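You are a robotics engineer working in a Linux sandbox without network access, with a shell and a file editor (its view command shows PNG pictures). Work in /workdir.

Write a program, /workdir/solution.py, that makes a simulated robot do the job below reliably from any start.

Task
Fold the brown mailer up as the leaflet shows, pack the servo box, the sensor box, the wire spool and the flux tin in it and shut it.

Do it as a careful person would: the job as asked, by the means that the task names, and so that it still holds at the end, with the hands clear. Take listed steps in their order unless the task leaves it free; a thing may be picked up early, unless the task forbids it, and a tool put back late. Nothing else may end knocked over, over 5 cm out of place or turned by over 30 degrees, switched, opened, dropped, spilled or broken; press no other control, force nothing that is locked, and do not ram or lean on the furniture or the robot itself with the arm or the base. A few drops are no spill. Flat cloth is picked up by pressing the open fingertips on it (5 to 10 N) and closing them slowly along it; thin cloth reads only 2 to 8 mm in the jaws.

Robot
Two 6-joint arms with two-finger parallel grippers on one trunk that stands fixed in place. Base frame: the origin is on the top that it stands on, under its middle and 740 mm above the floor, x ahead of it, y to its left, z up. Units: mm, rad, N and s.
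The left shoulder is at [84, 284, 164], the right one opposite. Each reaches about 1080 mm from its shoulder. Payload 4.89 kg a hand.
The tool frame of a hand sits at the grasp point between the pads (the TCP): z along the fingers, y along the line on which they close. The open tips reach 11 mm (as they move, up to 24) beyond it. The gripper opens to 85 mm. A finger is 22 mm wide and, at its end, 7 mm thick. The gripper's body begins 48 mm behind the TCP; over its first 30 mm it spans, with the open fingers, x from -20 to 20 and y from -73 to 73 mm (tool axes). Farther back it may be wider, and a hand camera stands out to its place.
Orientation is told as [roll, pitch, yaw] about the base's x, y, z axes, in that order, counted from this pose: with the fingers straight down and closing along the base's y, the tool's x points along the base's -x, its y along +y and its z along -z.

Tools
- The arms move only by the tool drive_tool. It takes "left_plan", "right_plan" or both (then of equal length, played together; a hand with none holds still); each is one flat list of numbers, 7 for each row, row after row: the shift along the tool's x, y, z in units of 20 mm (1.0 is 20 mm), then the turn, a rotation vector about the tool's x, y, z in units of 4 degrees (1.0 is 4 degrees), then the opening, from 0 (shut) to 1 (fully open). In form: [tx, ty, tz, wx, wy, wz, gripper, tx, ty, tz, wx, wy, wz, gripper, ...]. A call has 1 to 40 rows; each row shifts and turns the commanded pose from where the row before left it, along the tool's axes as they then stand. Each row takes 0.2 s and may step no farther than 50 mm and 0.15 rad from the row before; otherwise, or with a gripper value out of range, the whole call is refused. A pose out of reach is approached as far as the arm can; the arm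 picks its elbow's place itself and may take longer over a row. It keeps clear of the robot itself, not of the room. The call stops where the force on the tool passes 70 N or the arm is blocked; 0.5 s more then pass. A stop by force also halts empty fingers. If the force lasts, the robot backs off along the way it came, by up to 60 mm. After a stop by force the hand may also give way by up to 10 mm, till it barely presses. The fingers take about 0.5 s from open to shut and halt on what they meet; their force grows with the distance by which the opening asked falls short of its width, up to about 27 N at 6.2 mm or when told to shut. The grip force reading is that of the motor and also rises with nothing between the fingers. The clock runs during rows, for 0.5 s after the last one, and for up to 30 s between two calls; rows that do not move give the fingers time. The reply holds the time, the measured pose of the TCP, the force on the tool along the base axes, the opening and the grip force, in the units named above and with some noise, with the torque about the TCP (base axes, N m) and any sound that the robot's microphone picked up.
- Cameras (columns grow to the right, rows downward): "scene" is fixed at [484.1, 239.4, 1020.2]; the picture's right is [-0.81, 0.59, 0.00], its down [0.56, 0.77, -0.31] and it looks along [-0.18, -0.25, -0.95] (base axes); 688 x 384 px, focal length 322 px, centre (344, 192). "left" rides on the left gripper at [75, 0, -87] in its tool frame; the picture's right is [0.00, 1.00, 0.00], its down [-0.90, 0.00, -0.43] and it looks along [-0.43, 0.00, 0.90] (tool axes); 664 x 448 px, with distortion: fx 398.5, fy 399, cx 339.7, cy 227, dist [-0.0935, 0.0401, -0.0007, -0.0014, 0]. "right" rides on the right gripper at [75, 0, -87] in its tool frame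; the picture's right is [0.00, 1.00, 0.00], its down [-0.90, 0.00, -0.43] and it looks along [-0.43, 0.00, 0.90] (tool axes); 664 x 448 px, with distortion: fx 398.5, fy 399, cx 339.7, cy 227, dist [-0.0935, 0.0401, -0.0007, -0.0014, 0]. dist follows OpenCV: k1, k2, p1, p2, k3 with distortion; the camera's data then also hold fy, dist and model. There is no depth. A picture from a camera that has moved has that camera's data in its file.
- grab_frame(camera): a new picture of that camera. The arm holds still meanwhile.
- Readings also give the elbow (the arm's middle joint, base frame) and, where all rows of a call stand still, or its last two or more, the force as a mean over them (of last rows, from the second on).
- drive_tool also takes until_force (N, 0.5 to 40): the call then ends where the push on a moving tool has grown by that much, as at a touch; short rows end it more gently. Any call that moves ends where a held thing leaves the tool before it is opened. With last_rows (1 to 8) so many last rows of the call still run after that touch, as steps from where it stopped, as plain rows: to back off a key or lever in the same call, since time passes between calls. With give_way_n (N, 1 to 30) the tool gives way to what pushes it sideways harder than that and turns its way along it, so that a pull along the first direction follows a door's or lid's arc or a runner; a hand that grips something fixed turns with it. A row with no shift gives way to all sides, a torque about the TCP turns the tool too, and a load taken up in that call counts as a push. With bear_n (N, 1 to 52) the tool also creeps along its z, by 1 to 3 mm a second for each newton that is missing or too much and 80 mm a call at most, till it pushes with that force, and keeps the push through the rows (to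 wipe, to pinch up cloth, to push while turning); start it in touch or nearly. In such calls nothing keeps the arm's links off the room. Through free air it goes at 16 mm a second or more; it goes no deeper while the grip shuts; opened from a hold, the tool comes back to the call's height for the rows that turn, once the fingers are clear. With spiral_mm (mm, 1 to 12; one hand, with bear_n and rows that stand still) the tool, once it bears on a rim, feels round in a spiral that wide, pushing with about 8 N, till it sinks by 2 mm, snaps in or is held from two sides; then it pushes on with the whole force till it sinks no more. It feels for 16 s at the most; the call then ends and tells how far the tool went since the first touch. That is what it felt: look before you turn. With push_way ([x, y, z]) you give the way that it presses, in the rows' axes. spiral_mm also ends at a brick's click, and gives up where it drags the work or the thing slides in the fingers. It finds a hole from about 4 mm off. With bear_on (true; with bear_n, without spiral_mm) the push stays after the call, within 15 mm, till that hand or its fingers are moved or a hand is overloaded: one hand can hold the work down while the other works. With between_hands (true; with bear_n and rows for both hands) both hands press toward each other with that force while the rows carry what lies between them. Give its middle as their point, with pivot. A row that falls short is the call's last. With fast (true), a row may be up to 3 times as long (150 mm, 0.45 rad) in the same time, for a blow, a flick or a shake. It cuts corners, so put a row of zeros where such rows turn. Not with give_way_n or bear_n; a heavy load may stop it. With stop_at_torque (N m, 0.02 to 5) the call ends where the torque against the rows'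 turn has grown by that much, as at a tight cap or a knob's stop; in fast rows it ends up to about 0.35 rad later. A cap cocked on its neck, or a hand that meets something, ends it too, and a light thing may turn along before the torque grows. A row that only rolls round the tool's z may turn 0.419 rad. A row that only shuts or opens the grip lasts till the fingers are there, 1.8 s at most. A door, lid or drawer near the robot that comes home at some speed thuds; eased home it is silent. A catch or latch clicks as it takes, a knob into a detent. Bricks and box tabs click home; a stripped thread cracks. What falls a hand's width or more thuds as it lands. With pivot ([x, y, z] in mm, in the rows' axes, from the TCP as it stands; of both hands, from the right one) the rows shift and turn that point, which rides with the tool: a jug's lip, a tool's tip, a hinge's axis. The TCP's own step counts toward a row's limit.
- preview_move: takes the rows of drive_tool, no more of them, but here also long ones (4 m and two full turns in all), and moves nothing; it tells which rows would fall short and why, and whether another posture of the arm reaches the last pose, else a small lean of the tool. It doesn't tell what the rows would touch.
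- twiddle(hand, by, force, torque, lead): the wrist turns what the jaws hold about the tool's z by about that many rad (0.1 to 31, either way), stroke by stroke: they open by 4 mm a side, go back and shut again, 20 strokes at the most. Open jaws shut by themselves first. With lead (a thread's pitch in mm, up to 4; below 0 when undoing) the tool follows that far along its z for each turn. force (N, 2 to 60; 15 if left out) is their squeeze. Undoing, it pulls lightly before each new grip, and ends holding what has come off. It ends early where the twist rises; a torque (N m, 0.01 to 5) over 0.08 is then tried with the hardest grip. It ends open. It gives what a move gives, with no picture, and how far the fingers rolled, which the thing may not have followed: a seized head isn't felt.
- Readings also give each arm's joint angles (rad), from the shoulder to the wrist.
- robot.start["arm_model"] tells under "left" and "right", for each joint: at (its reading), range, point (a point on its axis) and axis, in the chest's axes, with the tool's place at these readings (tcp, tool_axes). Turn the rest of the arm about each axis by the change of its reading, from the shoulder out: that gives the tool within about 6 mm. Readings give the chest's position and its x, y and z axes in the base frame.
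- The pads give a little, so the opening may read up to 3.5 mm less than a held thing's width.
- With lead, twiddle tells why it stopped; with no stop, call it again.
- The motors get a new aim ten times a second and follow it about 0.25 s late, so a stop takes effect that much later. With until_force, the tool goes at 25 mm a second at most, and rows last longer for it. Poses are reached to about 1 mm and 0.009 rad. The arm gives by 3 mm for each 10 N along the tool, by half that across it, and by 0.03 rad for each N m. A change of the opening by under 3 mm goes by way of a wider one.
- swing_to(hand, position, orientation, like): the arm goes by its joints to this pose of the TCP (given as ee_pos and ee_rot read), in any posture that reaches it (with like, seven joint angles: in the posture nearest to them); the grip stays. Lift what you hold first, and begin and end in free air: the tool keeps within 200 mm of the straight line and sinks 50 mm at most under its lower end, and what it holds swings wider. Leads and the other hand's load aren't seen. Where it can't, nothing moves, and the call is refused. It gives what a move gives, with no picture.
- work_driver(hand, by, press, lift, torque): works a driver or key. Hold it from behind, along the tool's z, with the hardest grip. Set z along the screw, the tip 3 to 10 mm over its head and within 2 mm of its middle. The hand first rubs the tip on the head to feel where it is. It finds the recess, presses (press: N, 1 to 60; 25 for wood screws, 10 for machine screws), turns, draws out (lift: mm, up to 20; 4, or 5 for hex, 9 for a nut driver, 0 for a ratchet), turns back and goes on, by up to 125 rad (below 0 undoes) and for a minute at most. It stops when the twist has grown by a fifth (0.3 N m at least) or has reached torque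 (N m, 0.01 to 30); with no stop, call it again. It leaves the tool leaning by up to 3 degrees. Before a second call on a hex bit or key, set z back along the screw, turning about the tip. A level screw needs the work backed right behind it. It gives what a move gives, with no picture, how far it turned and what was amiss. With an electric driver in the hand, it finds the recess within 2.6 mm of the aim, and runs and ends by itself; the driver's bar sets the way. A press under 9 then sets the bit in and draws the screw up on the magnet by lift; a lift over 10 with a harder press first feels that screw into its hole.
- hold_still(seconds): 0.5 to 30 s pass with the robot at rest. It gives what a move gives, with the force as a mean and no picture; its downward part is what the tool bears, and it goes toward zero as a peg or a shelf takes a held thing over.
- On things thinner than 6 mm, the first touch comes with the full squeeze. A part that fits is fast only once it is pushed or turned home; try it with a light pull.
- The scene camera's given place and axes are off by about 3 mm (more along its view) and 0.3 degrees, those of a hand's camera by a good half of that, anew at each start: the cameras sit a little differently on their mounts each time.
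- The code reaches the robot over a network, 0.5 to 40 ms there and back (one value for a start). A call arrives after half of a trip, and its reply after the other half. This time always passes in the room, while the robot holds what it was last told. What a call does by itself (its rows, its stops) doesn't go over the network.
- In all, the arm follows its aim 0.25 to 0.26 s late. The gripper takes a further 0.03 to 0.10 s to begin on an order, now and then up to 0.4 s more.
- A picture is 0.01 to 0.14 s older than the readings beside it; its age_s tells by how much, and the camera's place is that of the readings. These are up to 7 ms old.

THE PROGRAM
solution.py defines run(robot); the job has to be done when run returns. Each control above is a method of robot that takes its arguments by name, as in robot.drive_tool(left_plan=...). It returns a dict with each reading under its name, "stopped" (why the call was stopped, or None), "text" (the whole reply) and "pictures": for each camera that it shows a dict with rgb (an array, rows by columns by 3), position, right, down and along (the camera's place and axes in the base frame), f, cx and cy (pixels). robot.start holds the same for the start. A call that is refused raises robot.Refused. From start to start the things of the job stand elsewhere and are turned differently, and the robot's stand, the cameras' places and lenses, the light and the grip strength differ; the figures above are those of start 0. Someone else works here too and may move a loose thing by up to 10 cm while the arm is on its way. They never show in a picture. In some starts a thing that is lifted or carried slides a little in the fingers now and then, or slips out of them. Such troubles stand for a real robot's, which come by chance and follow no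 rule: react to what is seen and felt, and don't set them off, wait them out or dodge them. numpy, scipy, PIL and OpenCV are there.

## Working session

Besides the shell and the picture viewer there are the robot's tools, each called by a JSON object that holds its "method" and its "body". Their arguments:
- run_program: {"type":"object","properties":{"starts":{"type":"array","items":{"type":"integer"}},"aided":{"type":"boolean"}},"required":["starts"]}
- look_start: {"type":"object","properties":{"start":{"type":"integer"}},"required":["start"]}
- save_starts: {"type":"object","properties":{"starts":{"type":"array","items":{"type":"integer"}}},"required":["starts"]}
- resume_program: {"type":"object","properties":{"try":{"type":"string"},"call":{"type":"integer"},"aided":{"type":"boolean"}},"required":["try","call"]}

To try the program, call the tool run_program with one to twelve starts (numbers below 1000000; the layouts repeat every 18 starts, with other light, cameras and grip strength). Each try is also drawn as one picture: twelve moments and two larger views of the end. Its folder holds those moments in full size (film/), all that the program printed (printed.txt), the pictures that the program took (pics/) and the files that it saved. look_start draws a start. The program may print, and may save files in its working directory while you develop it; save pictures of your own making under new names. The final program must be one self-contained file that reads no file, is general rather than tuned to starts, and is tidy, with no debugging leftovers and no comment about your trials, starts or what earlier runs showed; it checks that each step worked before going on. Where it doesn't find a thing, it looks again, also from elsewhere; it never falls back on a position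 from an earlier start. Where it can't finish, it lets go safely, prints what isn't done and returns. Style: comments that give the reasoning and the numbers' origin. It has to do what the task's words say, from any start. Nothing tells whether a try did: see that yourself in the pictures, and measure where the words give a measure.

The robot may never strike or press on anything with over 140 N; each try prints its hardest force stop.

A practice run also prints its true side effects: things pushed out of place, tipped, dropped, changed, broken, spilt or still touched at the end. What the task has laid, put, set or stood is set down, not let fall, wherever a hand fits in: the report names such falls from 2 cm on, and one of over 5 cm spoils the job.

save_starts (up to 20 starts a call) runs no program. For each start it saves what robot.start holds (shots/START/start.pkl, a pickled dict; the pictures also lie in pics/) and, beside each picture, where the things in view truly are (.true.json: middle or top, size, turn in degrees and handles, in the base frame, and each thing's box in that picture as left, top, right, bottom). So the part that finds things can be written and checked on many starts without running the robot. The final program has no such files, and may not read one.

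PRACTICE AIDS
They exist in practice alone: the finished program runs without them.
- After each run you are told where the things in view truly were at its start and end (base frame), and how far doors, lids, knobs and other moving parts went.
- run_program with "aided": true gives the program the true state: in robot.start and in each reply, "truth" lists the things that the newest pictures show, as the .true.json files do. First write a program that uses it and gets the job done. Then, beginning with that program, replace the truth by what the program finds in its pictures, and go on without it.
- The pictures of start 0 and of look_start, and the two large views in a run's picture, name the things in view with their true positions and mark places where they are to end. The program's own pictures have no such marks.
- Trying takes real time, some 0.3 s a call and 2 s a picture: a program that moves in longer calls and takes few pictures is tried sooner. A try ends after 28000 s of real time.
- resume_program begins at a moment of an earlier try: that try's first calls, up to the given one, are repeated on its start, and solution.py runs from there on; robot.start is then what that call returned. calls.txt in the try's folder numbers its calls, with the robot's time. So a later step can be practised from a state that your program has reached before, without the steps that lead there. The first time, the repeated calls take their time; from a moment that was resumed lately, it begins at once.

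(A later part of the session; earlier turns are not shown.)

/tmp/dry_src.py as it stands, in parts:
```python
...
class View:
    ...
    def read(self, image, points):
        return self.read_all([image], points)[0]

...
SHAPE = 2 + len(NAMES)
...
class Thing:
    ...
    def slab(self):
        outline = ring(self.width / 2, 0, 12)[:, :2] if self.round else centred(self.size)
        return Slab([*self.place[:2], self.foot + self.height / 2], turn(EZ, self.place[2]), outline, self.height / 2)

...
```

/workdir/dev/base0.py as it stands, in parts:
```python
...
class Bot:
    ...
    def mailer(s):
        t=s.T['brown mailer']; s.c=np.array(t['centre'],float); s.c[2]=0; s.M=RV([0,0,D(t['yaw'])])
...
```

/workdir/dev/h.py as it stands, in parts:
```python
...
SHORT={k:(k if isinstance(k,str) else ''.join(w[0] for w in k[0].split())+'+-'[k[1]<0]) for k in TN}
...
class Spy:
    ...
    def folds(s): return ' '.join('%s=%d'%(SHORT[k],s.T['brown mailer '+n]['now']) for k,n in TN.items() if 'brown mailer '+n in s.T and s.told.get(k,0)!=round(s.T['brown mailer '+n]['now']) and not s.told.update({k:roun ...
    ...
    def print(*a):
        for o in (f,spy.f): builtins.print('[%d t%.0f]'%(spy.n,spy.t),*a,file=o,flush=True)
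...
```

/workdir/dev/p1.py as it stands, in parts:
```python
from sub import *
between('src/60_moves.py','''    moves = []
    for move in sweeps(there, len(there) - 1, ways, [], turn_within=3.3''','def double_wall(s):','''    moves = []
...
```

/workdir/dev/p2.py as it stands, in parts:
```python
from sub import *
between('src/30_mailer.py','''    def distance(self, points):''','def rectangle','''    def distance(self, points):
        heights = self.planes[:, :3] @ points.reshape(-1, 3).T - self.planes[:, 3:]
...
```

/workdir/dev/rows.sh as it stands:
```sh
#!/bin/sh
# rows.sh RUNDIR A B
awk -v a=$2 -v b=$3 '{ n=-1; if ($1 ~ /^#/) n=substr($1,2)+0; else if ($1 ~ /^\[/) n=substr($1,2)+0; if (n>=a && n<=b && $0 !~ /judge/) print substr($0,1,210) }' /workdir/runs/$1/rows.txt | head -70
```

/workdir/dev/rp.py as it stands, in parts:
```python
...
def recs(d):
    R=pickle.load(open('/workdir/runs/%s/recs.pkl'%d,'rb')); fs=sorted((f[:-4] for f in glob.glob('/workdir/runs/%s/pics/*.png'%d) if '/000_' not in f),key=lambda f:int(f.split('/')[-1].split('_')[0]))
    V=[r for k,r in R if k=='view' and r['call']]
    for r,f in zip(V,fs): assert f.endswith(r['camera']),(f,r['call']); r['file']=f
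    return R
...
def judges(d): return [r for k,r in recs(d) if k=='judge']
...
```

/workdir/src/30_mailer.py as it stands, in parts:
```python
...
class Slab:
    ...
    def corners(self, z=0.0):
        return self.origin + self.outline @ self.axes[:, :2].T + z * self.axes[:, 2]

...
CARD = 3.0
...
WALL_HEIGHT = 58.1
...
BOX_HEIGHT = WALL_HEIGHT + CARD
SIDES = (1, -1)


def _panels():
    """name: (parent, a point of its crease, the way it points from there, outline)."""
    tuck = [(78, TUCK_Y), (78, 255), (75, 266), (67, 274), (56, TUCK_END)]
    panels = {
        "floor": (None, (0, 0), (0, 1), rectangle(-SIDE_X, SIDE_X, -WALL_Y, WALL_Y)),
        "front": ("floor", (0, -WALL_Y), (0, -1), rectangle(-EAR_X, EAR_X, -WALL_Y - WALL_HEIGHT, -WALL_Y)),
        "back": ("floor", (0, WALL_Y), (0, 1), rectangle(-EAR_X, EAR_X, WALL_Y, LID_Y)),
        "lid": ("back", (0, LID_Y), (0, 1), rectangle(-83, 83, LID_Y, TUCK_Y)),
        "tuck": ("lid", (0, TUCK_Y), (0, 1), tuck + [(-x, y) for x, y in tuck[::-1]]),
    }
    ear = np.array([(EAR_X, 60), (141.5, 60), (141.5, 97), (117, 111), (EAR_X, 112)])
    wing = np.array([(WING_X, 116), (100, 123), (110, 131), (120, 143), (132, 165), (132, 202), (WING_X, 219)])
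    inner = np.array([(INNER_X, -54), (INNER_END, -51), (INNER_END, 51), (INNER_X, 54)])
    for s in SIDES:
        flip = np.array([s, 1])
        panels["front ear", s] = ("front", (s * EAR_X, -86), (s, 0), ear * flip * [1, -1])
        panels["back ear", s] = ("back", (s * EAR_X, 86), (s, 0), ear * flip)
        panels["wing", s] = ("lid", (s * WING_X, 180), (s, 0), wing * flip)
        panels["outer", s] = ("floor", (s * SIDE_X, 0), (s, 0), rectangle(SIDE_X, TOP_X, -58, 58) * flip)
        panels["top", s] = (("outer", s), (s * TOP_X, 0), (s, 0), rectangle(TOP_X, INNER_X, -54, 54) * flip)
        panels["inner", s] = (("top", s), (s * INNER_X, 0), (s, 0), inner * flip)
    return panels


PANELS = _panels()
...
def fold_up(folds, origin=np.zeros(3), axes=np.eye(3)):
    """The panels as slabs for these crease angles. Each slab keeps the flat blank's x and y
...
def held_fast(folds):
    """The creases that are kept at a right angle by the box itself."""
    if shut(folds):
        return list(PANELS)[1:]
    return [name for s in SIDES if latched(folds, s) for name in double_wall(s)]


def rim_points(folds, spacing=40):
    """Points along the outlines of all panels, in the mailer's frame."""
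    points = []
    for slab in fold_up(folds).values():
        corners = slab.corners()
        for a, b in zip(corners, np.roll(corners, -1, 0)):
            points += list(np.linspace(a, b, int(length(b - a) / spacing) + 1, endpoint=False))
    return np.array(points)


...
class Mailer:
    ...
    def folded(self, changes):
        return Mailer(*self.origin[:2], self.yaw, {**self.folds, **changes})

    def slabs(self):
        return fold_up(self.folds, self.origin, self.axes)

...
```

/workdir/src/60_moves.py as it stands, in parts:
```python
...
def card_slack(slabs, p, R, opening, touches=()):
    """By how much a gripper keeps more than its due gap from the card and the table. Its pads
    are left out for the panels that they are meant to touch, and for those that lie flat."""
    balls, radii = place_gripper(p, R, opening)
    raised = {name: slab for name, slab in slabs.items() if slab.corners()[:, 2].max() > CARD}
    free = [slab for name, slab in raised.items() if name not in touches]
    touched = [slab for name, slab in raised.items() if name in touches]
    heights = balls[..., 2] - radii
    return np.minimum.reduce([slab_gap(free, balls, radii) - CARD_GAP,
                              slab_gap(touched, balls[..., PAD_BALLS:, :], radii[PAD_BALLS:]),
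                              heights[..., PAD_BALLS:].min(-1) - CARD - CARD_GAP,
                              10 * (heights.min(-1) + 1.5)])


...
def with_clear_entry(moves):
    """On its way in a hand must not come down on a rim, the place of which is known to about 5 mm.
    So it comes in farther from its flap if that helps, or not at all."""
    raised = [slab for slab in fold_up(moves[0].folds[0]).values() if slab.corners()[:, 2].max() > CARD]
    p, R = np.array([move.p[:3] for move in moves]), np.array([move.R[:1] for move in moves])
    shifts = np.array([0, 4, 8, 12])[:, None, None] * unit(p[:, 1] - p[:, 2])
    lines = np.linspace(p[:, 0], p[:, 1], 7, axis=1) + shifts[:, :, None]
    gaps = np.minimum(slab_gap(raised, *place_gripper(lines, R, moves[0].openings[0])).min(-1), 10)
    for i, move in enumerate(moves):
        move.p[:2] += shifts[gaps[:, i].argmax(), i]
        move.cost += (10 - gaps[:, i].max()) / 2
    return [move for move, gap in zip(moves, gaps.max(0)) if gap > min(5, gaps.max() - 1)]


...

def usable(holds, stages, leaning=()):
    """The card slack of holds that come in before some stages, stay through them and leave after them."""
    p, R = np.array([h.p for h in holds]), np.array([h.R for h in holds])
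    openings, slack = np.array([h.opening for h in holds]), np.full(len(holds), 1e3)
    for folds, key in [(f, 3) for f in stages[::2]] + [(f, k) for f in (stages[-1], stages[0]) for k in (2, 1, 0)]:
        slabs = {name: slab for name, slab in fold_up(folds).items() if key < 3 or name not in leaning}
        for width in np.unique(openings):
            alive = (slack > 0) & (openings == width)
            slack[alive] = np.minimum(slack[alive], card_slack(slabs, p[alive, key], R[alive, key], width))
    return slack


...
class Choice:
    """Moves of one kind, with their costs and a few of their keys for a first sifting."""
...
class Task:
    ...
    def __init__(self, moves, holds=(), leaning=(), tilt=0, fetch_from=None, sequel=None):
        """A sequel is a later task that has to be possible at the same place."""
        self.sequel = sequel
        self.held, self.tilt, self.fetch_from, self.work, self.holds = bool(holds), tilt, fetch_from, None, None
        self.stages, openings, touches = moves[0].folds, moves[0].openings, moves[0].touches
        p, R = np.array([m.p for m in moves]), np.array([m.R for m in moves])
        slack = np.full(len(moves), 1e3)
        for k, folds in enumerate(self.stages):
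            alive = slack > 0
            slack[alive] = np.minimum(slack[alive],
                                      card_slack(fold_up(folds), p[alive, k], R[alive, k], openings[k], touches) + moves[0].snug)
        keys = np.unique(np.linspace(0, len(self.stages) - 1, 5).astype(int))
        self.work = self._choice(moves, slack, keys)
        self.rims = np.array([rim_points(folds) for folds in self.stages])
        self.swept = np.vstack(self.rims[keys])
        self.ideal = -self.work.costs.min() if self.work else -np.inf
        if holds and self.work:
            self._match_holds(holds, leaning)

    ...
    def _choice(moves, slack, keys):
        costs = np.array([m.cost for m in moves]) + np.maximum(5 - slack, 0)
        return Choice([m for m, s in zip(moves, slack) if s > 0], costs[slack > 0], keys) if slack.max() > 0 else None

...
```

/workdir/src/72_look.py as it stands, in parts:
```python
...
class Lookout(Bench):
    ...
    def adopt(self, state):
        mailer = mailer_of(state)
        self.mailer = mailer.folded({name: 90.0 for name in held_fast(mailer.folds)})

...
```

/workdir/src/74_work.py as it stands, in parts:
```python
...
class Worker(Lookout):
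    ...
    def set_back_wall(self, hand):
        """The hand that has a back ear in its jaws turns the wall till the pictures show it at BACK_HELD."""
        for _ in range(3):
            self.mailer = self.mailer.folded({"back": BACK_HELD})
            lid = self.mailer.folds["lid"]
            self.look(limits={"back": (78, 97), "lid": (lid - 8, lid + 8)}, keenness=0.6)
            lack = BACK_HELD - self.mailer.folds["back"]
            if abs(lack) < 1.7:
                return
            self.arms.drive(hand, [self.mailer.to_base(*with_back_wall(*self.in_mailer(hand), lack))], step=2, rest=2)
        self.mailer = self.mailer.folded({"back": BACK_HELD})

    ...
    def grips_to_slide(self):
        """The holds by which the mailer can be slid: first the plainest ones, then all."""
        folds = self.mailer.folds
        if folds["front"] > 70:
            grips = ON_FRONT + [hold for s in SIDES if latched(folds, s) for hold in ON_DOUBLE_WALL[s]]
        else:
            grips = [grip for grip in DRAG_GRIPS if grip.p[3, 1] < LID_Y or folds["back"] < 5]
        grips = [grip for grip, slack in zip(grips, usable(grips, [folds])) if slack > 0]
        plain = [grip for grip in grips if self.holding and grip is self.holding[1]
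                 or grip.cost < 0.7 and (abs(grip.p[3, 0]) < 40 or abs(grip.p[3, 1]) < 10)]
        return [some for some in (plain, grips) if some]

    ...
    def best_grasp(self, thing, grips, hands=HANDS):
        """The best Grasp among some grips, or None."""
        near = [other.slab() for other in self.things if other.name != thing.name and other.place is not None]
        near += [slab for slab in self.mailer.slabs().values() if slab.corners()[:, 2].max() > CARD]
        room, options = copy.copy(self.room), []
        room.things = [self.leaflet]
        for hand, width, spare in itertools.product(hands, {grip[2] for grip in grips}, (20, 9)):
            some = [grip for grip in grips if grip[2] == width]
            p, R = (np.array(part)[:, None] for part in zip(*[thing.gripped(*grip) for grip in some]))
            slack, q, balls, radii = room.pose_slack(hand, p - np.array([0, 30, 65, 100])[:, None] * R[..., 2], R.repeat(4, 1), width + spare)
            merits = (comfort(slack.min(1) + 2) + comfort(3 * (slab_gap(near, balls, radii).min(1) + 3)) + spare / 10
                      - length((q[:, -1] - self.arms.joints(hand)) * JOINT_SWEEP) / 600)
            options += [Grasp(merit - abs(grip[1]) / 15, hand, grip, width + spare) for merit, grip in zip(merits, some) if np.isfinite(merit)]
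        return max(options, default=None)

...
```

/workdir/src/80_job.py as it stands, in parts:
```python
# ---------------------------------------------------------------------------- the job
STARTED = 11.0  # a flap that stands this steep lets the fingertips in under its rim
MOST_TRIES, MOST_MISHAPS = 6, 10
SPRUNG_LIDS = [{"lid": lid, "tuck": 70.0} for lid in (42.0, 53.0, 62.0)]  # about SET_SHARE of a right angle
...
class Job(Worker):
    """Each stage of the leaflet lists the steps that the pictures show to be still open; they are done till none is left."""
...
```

```bash
cd /workdir && cat > /tmp/e.py <<'E'
from dev.sub import *
sub('src/80_job.py','''STARTED = 11.0  # a flap that stands this steep lets the fingertips in under its rim
''','')
sub('src/30_mailer.py','''SIDES = (1, -1)
''','''SIDES = (1, -1)
STARTED = 11.0  # a flap that stands this steep lets the fingertips in under its rim
''')
sub('src/30_mailer.py','''def rim_points(''','''def lying_flat(folds):
    """The panels that the table keeps flat. The pictures tell an angle to a few degrees only."""
    flat = []
    for name, (parent, *_) in PANELS.items():
        if parent is None or parent in flat and folds[name] < 4:
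            flat.append(name)
    return flat


def standing(slabs):
    """Those panels that stand up in a hand's way."""
    return {name: slab for name, slab in slabs.items()
            if slab.axes[2, 2] < np.cos(np.radians(STARTED)) or slab.corners()[:, 2].max() > 0.8 * WALL_HEIGHT}


def rim_points(''')
sub('src/60_moves.py','raised = {name: slab for name, slab in slabs.items() if slab.corners()[:, 2].max() > CARD}','raised = standing(slabs)')
sub('src/60_moves.py','raised = [slab for slab in fold_up(moves[0].folds[0]).values() if slab.corners()[:, 2].max() > CARD]','raised = list(standing(fold_up(moves[0].folds[0])).values())')
sub('src/74_work.py','near += [slab for slab in self.mailer.slabs().values() if slab.corners()[:, 2].max() > CARD]','near += standing(self.mailer.slabs()).values()')
sub('src/72_look.py','''        self.mailer = mailer.folded({name: 90.0 for name in held_fast(mailer.folds)})''','''        self.mailer = mailer.folded({**dict.fromkeys(lying_flat(mailer.folds), 0.0), **dict.fromkeys(held_fast(mailer.folds), 90.0)})''')
E
PYTHONPATH=. python3 /tmp/e.py
cat > dev/frail.py <<'E'
# how often is a step's Task empty if the fold estimates are off?
exec(open('/workdir/dev/rm.py').read())
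seed=int(sys.argv[1]); sig=float(sys.argv[2]); rng=np.random.default_rng(seed); t0=time.time(); N=collections.Counter(); bad=collections.defaultdict(list)
S=[j['state'] for d in glob.glob('/workdir/runs/05[2-9]_*/recs.pkl') for j in judges(d.split('/')[-2]) if j['limits']]
b=Job.__new__(Job); b.tries=collections.Counter(); b.clicked={1:True,-1:True}; b.lid_down=False
while time.time()-t0<float(sys.argv[3]):
    s=S[rng.integers(len(S))].copy(); s[3:SHAPE]+=sig*rng.normal(size=SHAPE-3); b.adopt(s); F=b.mailer.folds
    for stage in (b.wall_steps,b.ear_steps,b.side_steps,b.wing_steps,b.lid_steps):
        if stage==b.wall_steps and max(F['back ear',1],F['back ear',-1],F['front ear',1],F['front ear',-1])>50 or stage==b.ear_steps and max(F['outer',1],F['outer',-1])>25 or stage==b.wing_steps and F['tuck']>45: continue
        steps=list(stage(F))
        if steps: break
    if not steps: continue
    st=steps[rng.integers(len(steps))]; n=st.name.replace('left ','').replace('right ','')
    if len(sys.argv)>4 and sys.argv[4] not in n: continue
    N[n]+=1
    try: T=st.task; why='work' if not T.work else 'holds' if T.held and not T.holds else 'pair' if not np.isfinite(T.ideal) else ''
    except Exception as e: why=repr(e)
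    if why: bad[n].append((st.name,why,' '.join('%s=%.0f'%(SHORT[k],v) for k,v in F.items() if v)))
for n in N:
    print(n,len(bad[n]),'/',N[n])
    for x in bad[n][:4]: print('     ',*x)
E
(python3 dev/frail.py 0 3 150 > /tmp/f0.txt 2>&1 &  python3 dev/frail.py 1 1.5 150 > /tmp/f1.txt 2>&1; wait); cat /tmp/f0.txt; echo; cat /tmp/f1.txt
```

```text
roll the side in 1 / 228
      roll the left side in holds front=92 back=85 lid=-24 tuck=27 fe+=91 be+=76 w+=-6 fe-=90 be-=92 w-=-0 o-=47 t-=3 i-=1
fold the front ear 2 / 137
      fold the left front ear holds front=98 back=71 lid=-27 tuck=25 fe+=90 be+=87 w+=3 fe-=-20 be-=96 w-=-3
      fold the left front ear holds front=82 back=76 lid=-24 tuck=22 fe+=95 be+=91 w+=7 t+=4 i+=3 fe-=-13 be-=-2 w-=-4
fold the back wall 4 / 63
      fold the back wall work front=85 back=56 lid=19 tuck=-0 fe+=-11 be+=-2 w+=-4 fe-=-10 be-=4 w-=0
      fold the back wall work front=77 back=49 lid=-2 tuck=-1 fe+=-5 be+=1 w+=2 t+=5 i+=-0 fe-=-8 be-=-1 w-=1
      fold the back wall work front=83 back=48 lid=3 tuck=0 fe+=-4 be+=1 w+=0 o+=9 t+=-1 i+=-2 fe-=-8 be-=1 w-=4
      fold the back wall work front=88 back=52 lid=20 tuck=-2 fe+=-12 be+=-7 w+=5 fe-=-7 be-=5 w-=6
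see that the lid stays down 0 / 56
bend the tuck flap 0 / 30
raise the back wall 0 / 48
start the tuck flap 0 / 61
fold the wing 0 / 88
raise the side 0 / 92
fold the back ear 1 / 44
      fold the left back ear holds front=82 back=81 lid=-19 tuck=29 fe+=93 be+=89 w+=2 fe-=-17 be-=-6 w-=-9 o-=5 t-=3 i-=-0
fold the front wall 0 / 34
tuck the lid in 0 / 46
start the front wall 0 / 16

raise the back wall 0 / 50
fold the back wall 2 / 66
      fold the back wall work front=87 back=50 lid=22 tuck=0 fe+=-9 be+=-1 w+=3 fe-=-9 be-=3 w-=1
      fold the back wall work front=89 back=47 lid=-1 tuck=0 fe+=-9 be+=-1 w+=0 fe-=-8 be-=1 w-=-2
fold the back ear 0 / 46
see that the lid stays down 0 / 70
tuck the lid in 0 / 50
fold the wing 0 / 104
start the tuck flap 0 / 60
raise the side 0 / 100
fold the front ear 0 / 102
roll the side in 0 / 213
bend the tuck flap 0 / 32
fold the front wall 0 / 21
start the front wall 0 / 18
```

```bash
cd /workdir && cat > /tmp/e.py <<'E'
from dev.sub import *
sub('src/60_moves.py','''def usable(holds, stages, leaning=()):''','''LEEWAY = 6.0  # card gives way by this much without harm


def passable(slack):
    """Which moves keep their due gap from the card. If none does, those that come nearest have to serve."""
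    return slack > (0 if slack.max() > 0 else max(slack.max() - 1.5, -LEEWAY))


def usable(holds, stages, leaning=()):''')
sub('src/60_moves.py','alive = (slack > 0) & (openings == width)','alive = (slack > -LEEWAY) & (openings == width)')
sub('src/60_moves.py','            alive = slack > 0\n','            alive = slack > -LEEWAY\n')
sub('src/60_moves.py','''        costs = np.array([m.cost for m in moves]) + np.maximum(5 - slack, 0)
        return Choice([m for m, s in zip(moves, slack) if s > 0], costs[slack > 0], keys) if slack.max() > 0 else None''','''        costs, kept = np.array([m.cost for m in moves]) + np.maximum(5 - slack, 0), passable(slack)
        return Choice(list(itertools.compress(moves, kept)), costs[kept], keys) if kept.any() else None''')
sub('src/74_work.py','grips = [grip for grip, slack in zip(grips, usable(grips, [folds])) if slack > 0]','grips = list(itertools.compress(grips, passable(usable(grips, [folds]))))')
E
PYTHONPATH=. python3 /tmp/e.py; grep -n "usable(" src/*.py
(python3 dev/frail.py 0 3 150 > /tmp/f0.txt 2>&1 &  python3 dev/frail.py 1 5 150 > /tmp/f1.txt 2>&1; wait); cat /tmp/f0.txt; echo; cat /tmp/f1.txt
```

```text
src/60_moves.py:489:def usable(holds, stages, leaning=()):
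src/60_moves.py:562:        self.holds = self._choice(holds, usable(holds, self.stages, leaning), [3])
src/74_work.py:142:        grips = list(itertools.compress(grips, passable(usable(grips, [folds]))))
roll the side in 0 / 248
fold the front ear 0 / 149
fold the back wall 0 / 64
see that the lid stays down 0 / 66
bend the tuck flap 0 / 33
raise the back wall 0 / 53
start the tuck flap 0 / 64
fold the wing 0 / 91
raise the side 0 / 98
fold the back ear 0 / 49
fold the front wall 0 / 38
tuck the lid in 0 / 49
start the front wall 0 / 18

raise the back wall 0 / 57
fold the back wall 2 / 63
      fold the back wall work front=90 back=48 lid=18 tuck=-5 fe+=-5 be+=-2 w+=8 fe-=-4 be-=10 w-=-1 i-=6
      fold the back wall work front=87 back=62 lid=24 tuck=-6 fe+=-10 be+=-4 w+=5 fe-=-15 be-=1 w-=0 t-=8 i-=-6
fold the back ear 0 / 54
see that the lid stays down 0 / 76
tuck the lid in 0 / 42
fold the wing 0 / 118
start the tuck flap 2 / 73
      start the tuck flap holds front=88 back=15 lid=1 tuck=-5 fe+=-16 be+=5 w+=7 o+=9 t+=6 i+=-3 fe-=-13 be-=8 w-=-1 o-=6 t-=8 i-=6
      start the tuck flap holds front=86 lid=12 tuck=-3 fe+=-18 w+=8 t+=5 i+=-0 fe-=-11 w-=3 o-=10 t-=4 i-=-2
raise the side 0 / 85
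fold the front ear 2 / 117
      fold the left front ear holds front=105 back=75 lid=-19 tuck=35 fe+=93 be+=-11 w+=4 t+=4 i+=10 fe-=-12 be-=-2 w-=-5 t-=8 i-=-0
      fold the left front ear holds front=106 back=76 lid=-20 tuck=25 fe+=90 be+=-10 w+=4 fe-=-6 be-=93 w-=0 i-=5
roll the side in 0 / 217
bend the tuck flap 0 / 30
fold the front wall 0 / 56
start the front wall 0 / 24
```

```bash
cd /workdir && grep -v "judge\|things" runs/056_start101/log.txt | cut -c1-160 | sed -n 4,62p | grep -v glance;  dev/rows.sh 056_start106 112 126 | cut -c1-200; dev/rows.sh 056_start91 568 583 | cut -c1-200
```

```text
[21 t44]     calibrated err [-0.5 -1.8 -0.1]  
[21 t44]   slide left drag [124.2  80.4 -87.1] [ 68.2 108.4 -87.1] 5
[33 t72]     look err [-1.  -1.2 -0.2]  
[44 t87]   prepared left [-30.  267.   66.4] [   0.    0. -100.] hold (array([ 12.9, 180. ,  25.4]), array([-64.3,   0. , -76.6])) cpu 12 real 61 mem 246
[44 t87] start the tuck flap
[55 t111]     look err [-0.2 -1.8  0.2] tuck=27(+0) 
[55 t111]   slide left drag [108.2  90.1 -86.8] [ 66.2   6.1 -86.8] 7
[73 t154]     look err [-0.6 -0.6  0.4]  
[73 t154]   slide left drag [ 95.4  75.6 -86.6] [ 67.4   5.6 -86.6] 6
[85 t182]     look err [-0.4 -0.6 -0.3]  
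[96 t203]   prepared right [-35.  284.4  29.4] [ -0.  -20.8 -97.8] hold (array([-176.9,  -14.7,   25.8]), array([-40.7,  23.5, -88.3])) cpu 27 real 144 mem 246
[96 t203] raise the back wall
[104 t237]     look err [-0.  -2.3 -0.5] back=44(+0) tuck=28(-1) 
[119 t257]   prepared right [  0.  212.5 166.8] [ -0.  -61.6 -78.8] hold (array([-44.5, -28.8,  29.7]), array([ 18.7,  32.4, -92.7])) cpu 28 real 182 mem 246
[119 t257] fold the back wall
[127 t300]     look err [ 0.5 -2.5  0.1] back=80(+0) lid=-22(+1) tuck=20(+0) be+=0(+0) be-=-1(+0) 
[127 t300] (the hands find no way to start the front wall)
[131 t305]     look err [ 1.2 -2.2 -0.1]  
[131 t305] (the hands find no way to start the front wall)
[136 t321]     look err [-0.3 -1.  -0.1] back=79(+1) lid=-22(-1) tuck=22(-0) be+=-1(+3) be-=-1(-2) 
[136 t321]   slide left drag [ 89.9  50.3 -88.1] [187.9  50.3 -88.1] 8
[152 t355]     look err [-1.5 -1.5  0.5]  
[164 t377]   prepared left [ -55.  -105.9   68.8] [   0.    0. -100.] hold (array([-31.5,   2.6,  25.2]), array([ 22.4, -12.9, -96.6])) cpu 31 real 277 mem 246
[164 t377] start the front wall
[183 t417]     look err [-0.7 -2.8 -0.4] front=30(+1) 
[183 t417]   slide left drag [156.2  57.8 -92.4] [254.2 141.8 -92.4] 8
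[200 t456]     look err [-0.2 -1.3  0. ]  
[211 t477] (the mailer does not look as it did)
[217 t484]     look err [-1.2 -2.3 -0. ]  
[228 t495]   prepared left [ -30.  -123.6   34.8] [ -0.   50.  -86.6] hold (array([27., 28., 23.]), array([   0.,    0., -100.])) cpu 37 real 357 mem 246
[228 t495] fold the front wall
[235 t521]     look err [-0.6 -3.  -0.2] front=87(+1) fe+=-13(+1) fe-=-14(+0) 
[235 t521]   slide left clamp [222.1  87.  -97.2] [222.1  59.  -52.2] 4
[262 t563]   prepared left [  0.  195.2 181.7] [ -0.  -42.3 -90.6] hold (array([ 40. , -20.2,  29. ]), array([ -0. ,  25.9, -96.6])) cpu 39 real 400 mem 246
[262 t563] fold the back wall
[270 t600]     look err [-1.1 -0.8  0. ] back=81(-4) lid=-24(+2) tuck=34(+0) be+=-6(+0) be-=-6(+0) 
[282 t616]   prepared right [141.  -77.9  32.3] [-64.3   0.  -76.6] hold (array([-28. , -56.4,  51.8]), array([   0.,    0., -100.])) cpu 41 real 446 mem 246
[112 t232]     glance m1.00 s0.02 moved [ 0.4  0.3 -0.2] err [ 0.3  0.4 -0.7] lid=5(-5) 
[113 t232]   prepared left [ -55.  -105.9   68.8] [   0.    0. -100.] hold (array([-29.6,   4.5,  25.2]), array([ 12.9, -22.4, -96.6])) cpu 9 real 156 mem 246
[113 t232] start the front wall
 #114 l t234 [ -57.3 -130.9   29.1] F [ 0.2 -0.3 -0.1] w0.0  H [ 2.7 -2.9 33.2] [-0.3 -0.4] 1   
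 #115 l t235 [ -54.3 -131.6   24. ] F [-0.5 -0.4  2.2] w0.0  H [ 3.9 -2.2 32.2] [-0.3 -0.4] 1   
 #116 l t237 [ -53.7 -126.4   24. ] F [-0.3 -1.   3.9] w0.0  H [ 3.6 -2.4 33.4] [-0.3 -0.4] 1   
 #117 l t238 [ -54.3 -125.3   24. ] F [ 3.4 -6.6  1.6] w0.0  H [ 2.3 -2.1 33.1] [-0.3 -0.4] 1   
 #118 l t239 [ -54.7 -124.3   24. ] F [  1.9 -12.    2.5] w0.0  H [ 1.3  1.2 31.9] [-0.5  0.6] -0   
 #119 l t240 [ -54.7 -124.2   24. ] F [  0.4 -13.7   6.2] w0.0  H [ 1.4  0.7 31.6] [-0.5  0.6] -0   
 #120 l t248 [ -55.  -102.    64.5] F [-0.1  0.   0.1] w0.0 front=7 o+=0 H [-0.2  4.7 31. ] [-0.7  1.6] -0   
 #121 l t250 [ -55.6 -134.3  110.5] F [-0.5 -0.1  0. ] w0.0  H [ 0.3  3.5 31.2] [-0.7  1.6] -0   
 #122 l t251 [ -56.  -131.4   31.3] F [ 0.2  0.  -0.5] w0.0  H [ 0.3  3.1 31.2] [-0.7  1.6] -0   
 #123 l t253 [ -54.6 -131.2   24.1] F [-3.9 -3.4 16.9] w0.0  H [-0.9  1.5  4.9] [-0.7  1.6] -0  stopped in row 5 (left hand): the force on the tool passed its limit at 70 N (the readings are from afte
[123 t253] (the left arm was stopped: stopped in row 5 (left hand): the force on the tool passed its limit at 70 N (the readings are from after the stop); the commanded pose is now the measured one)
 #124 l t254 [ -54.9 -131.1   42.5] F [-0.2  0.5  0.7] w0.0  H [-0.8  1.7  5.2] [-0.7  1.6] -0   
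 #125 l t256 [ -55.2 -131.5  114.7] F [-0.4  0.  -0.5] w0.0  H [-0.2  1.2  5.6] [-0.7  1.6] -0   
 #126 r t257 [-31.3   5.4  32.5] F [-0.3 -0.3  0.5] w53.7  H [-0.5  0.  -0.3] [-0.7  1.6] -0   
 #568 r t1177 [-11.7 -74.2 355.6] F [0.  0.5 0.2] w24.2  H [-0.3 -0.2 -0.4] [3.4 4.2] -1   
 #569 l t1178 [-152.1    0.4  159.9] F [ 0.4 -0.  -0.1] w64.7  H [ 0.4 -0.4  0.6] [3.4 4.2] -1   
[570 t1178]     glance m0.99 s0.00 moved [ 3.2  0.7 -0.3] err [-1.  -1.8  0.3]  
 #572 l t1180 [-108.     1.1   80.9] F [-0.7  0.2  0.5] w64.7  H [ 0.1  0.6 -0.7] [1.  1.8] -0   
 #573 l t1181 [-107.    -1.    73.3] F [-0.   0.   0.1] w64.7  H [-0.3  0.7  0.1] [1.  1.8] -0   
 #574 l t1182 [-107.3   -1.    72. ] F [-0.6 -1.   1.9] w64.7  H [-0.4 -0.1  0.1] [1.6 1. ] -0   
 #575 l t1184 [-106.9   -0.8   72. ] F [-1.8 -0.1  9.1] w63.0  H [-0.3 -0.3 -0.1] [1.6 1. ] -0   
 #576 l t1186 [-106.1   -0.7   71.6] F [-7.9  1.3 22.4] w64.4  H [ 0.   0.  -0.3] [4.3 0.4] -0  stopped in row 6 (left hand): the held thing left the tool; the commanded pose is now the measured one 
 #577 r t1187 [-13.4 -74.5 354.5] F [-0.  -0.1  0.5] w24.2  H [0.7 0.1 0. ] [4.3 0.4] -0   
 #578 l t1188 [-104.4   -0.6   70.7] F [-3.8  0.2 16.3] w66.0  H [-0.7  0.3  0.5] [4.3 0.4] -0   
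 #579 l t1190 [-102.6   -1.2   70.4] F [-7.5  1.4 26.2] w66.9  H [ 0.  -0.2  0.1] [5.2 0.9] -0   
 #580 l t1192 [-102.4   -1.    70.1] F [-7.6  1.1 29.8] w67.0 fe-=90 be-=90 H [ 0.9 -0.5 -0.5] [5.2 0.9] -0   
 #581 l t1193 [-102.3   -0.8   69.5] F [-8.5  1.4 33.3] w68.2  H [0.7 0.2 0.3] [5.2 0.9] 1   
[581 t1193] (the left hand met nothing to press on)
 #582 l t1195 [-102.7   -0.8   74. ] F [ 0.2 -0.6 -0.1] w64.0 fe-=89 be-=89 H [-0.5  0.5 -0.5] [ 7.6 -1.1] 1  stopped in row 8 (left hand): the held thing left the tool; the commanded pose is now the 
 #583 l t1196 [-102.    -0.1   81.5] F [ 0.4 -0.  -0.9] w64.0  H [ 0.3  0.2 -0.1] [ 7.6 -1.1] 1   
```

```bash
cd /workdir && ls -la src dev | head -80 && wc -l src/*.py && cat build.sh && ps aux | grep -c "python"
```

```text
dev:
total 280
drwxr-xr-x 3 agent agent 4096 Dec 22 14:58 .
drwxr-xr-x 9 agent agent 4096 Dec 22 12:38 ..
-rw-r--r-- 1 agent agent 4291 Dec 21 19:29 base0.py
-rw-r--r-- 1 agent agent 1607 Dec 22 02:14 c1.py
-rw-r--r-- 1 agent agent 1712 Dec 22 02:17 c2.py
-rw-r--r-- 1 agent agent 1480 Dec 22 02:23 c3.py
-rw-r--r-- 1 agent agent 1020 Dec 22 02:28 c4.py
-rw-r--r-- 1 agent agent 1105 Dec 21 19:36 chk1.py
-rw-r--r-- 1 agent agent  769 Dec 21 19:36 chk2.py
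-rw-r--r-- 1 agent agent 2275 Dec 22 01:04 draw.py
-rw-r--r-- 1 agent agent 1133 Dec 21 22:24 dry.py
-rwxr-xr-x 1 agent agent  439 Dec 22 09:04 dry.sh
-rw-r--r-- 1 agent agent 6912 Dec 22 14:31 dry2.py
-rwxr-xr-x 1 agent agent  468 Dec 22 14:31 drymany.sh
-rwxr-xr-x 1 agent agent  380 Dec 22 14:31 drysum.sh
-rw-r--r-- 1 agent agent  888 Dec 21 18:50 e1.py
-rw-r--r-- 1 agent agent  741 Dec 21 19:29 e10.py
-rw-r--r-- 1 agent agent 1050 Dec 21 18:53 e2.py
-rw-r--r-- 1 agent agent 1157 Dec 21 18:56 e3.py
-rw-r--r-- 1 agent agent 1376 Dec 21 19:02 e4.py
-rw-r--r-- 1 agent agent 1171 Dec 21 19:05 e5.py
-rw-r--r-- 1 agent agent  822 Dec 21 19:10 e6.py
-rw-r--r-- 1 agent agent 1624 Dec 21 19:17 e7.py
-rw-r--r-- 1 agent agent 1372 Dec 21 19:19 e8.py
-rw-r--r-- 1 agent agent 1075 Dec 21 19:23 e9.py
-rw-r--r-- 1 agent agent 1793 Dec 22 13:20 evfit.py
-rw-r--r-- 1 agent agent 2152 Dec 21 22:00 f1.py
-rw-r--r-- 1 agent agent  472 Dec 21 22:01 f2.py
-rw-r--r-- 1 agent agent  500 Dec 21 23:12 f3.py
-rw-r--r-- 1 agent agent  887 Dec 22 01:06 f4.py
-rw-r--r-- 1 agent agent  587 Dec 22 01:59 f5.py
-rw-r--r-- 1 agent agent 1294 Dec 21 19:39 fake.py
-rw-r--r-- 1 agent agent  951 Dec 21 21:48 frac.py
-rw-r--r-- 1 agent agent 1532 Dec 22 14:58 frail.py
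-rw-r--r-- 1 agent agent 1230 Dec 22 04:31 g1.py
-rw-r--r-- 1 agent agent 8442 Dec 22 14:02 h.py
-rw-r--r-- 1 agent agent 1581 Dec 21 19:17 kin.py
-rw-r--r-- 1 agent agent  548 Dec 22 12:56 moved.py
-rw-r--r-- 1 agent agent 6134 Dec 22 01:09 p1.py
-rw-r--r-- 1 agent agent 1925 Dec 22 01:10 p2.py
-rw-r--r-- 1 agent agent  828 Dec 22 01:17 p3.py
-rw-r--r-- 1 agent agent 3845 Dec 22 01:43 p4.py
-rw-r--r-- 1 agent agent 3579 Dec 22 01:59 p5.py
-rwxr-xr-x 1 agent agent  375 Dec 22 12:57 rep.sh
-rw-r--r-- 1 agent agent 1502 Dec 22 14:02 rm.py
-rw-r--r-- 1 agent agent 1090 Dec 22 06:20 rolls.py
-rwxr-xr-x 1 agent agent  230 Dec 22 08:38 rows.sh
-rw-r--r-- 1 agent agent 2378 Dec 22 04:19 rp.py
drwxr-xr-x 2 agent agent 4096 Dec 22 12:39 src_1240
-rw-r--r-- 1 agent agent  314 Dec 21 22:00 sub.py
-rw-r--r-- 1 agent agent 1552 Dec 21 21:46 t1.py
-rw-r--r-- 1 agent agent  475 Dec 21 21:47 t2.py
-rw-r--r-- 1 agent agent  888 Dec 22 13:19 tucks.py
-rw-r--r-- 1 agent agent  935 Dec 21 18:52 v1.py
-rw-r--r-- 1 agent agent 1037 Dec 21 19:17 v2.py
-rw-r--r-- 1 agent agent 1373 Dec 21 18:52 viz.py
-rw-r--r-- 1 agent agent 1789 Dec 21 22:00 why.py
-rw-r--r-- 1 agent agent 6290 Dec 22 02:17 x0.py
-rw-r--r-- 1 agent agent  308 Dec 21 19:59 x1.py
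-rw-r--r-- 1 agent agent 1303 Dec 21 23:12 x2.py
-rw-r--r-- 1 agent agent 2055 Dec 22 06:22 x20.py
-rw-r--r-- 1 agent agent 1262 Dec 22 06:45 x21.py
-rw-r--r-- 1 agent agent 2401 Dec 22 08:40 x22.py
-rw-r--r-- 1 agent agent 2207 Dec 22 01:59 x3.py

src:
total 204
drwxr-xr-x 2 agent agent  4096 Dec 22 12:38 .
drwxr-xr-x 9 agent agent  4096 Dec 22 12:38 ..
-rw-r--r-- 1 agent agent  1940 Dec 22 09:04 10_math.py
-rw-r--r-- 1 agent agent  7538 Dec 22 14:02 20_arm.py
-rw-r--r-- 1 agent agent  7436 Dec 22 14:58 30_mailer.py
-rw-r--r-- 1 agent agent 10291 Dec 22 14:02 40_plan.py
-rw-r--r-- 1 agent agent  6092 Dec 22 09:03 50_robot.py
-rw-r--r-- 1 agent agent  5092 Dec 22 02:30 52_view.py
-rw-r--r-- 1 agent agent  8071 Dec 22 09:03 54_room.py
-rw-r--r-- 1 agent agent 16974 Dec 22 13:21 56_fit.py
-rw-r--r-- 1 agent agent  6554 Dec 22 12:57 58_things.py
    72 src/10_math.py
   145 src/20_arm.py
   177 src/30_mailer.py
   188 src/40_plan.py
   117 src/50_robot.py
    95 src/52_view.py
   147 src/54_room.py
   323 src/56_fit.py
   102 src/58_things.py
   639 src/60_moves.py
    96 src/65_places.py
   113 src/70_bench.py
   268 src/72_look.py
   426 src/74_work.py
   293 src/80_job.py
  3201 total
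#!/bin/sh
# build.sh            -> final single file
# build.sh STOP_T OVERRIDE [extra.py] -> with the logging harness
cd /workdir
if [ -n "$1" ]; then (cat src/*.py; echo "STOP_T,OVERRIDE,RUN=$1,$2,None"; cat dev/h.py; [ -n "$3" ] && cat dev/$3) > solution.py
else cat src/*.py > solution.py; fi; python3 -m py_compile solution.py
2
```

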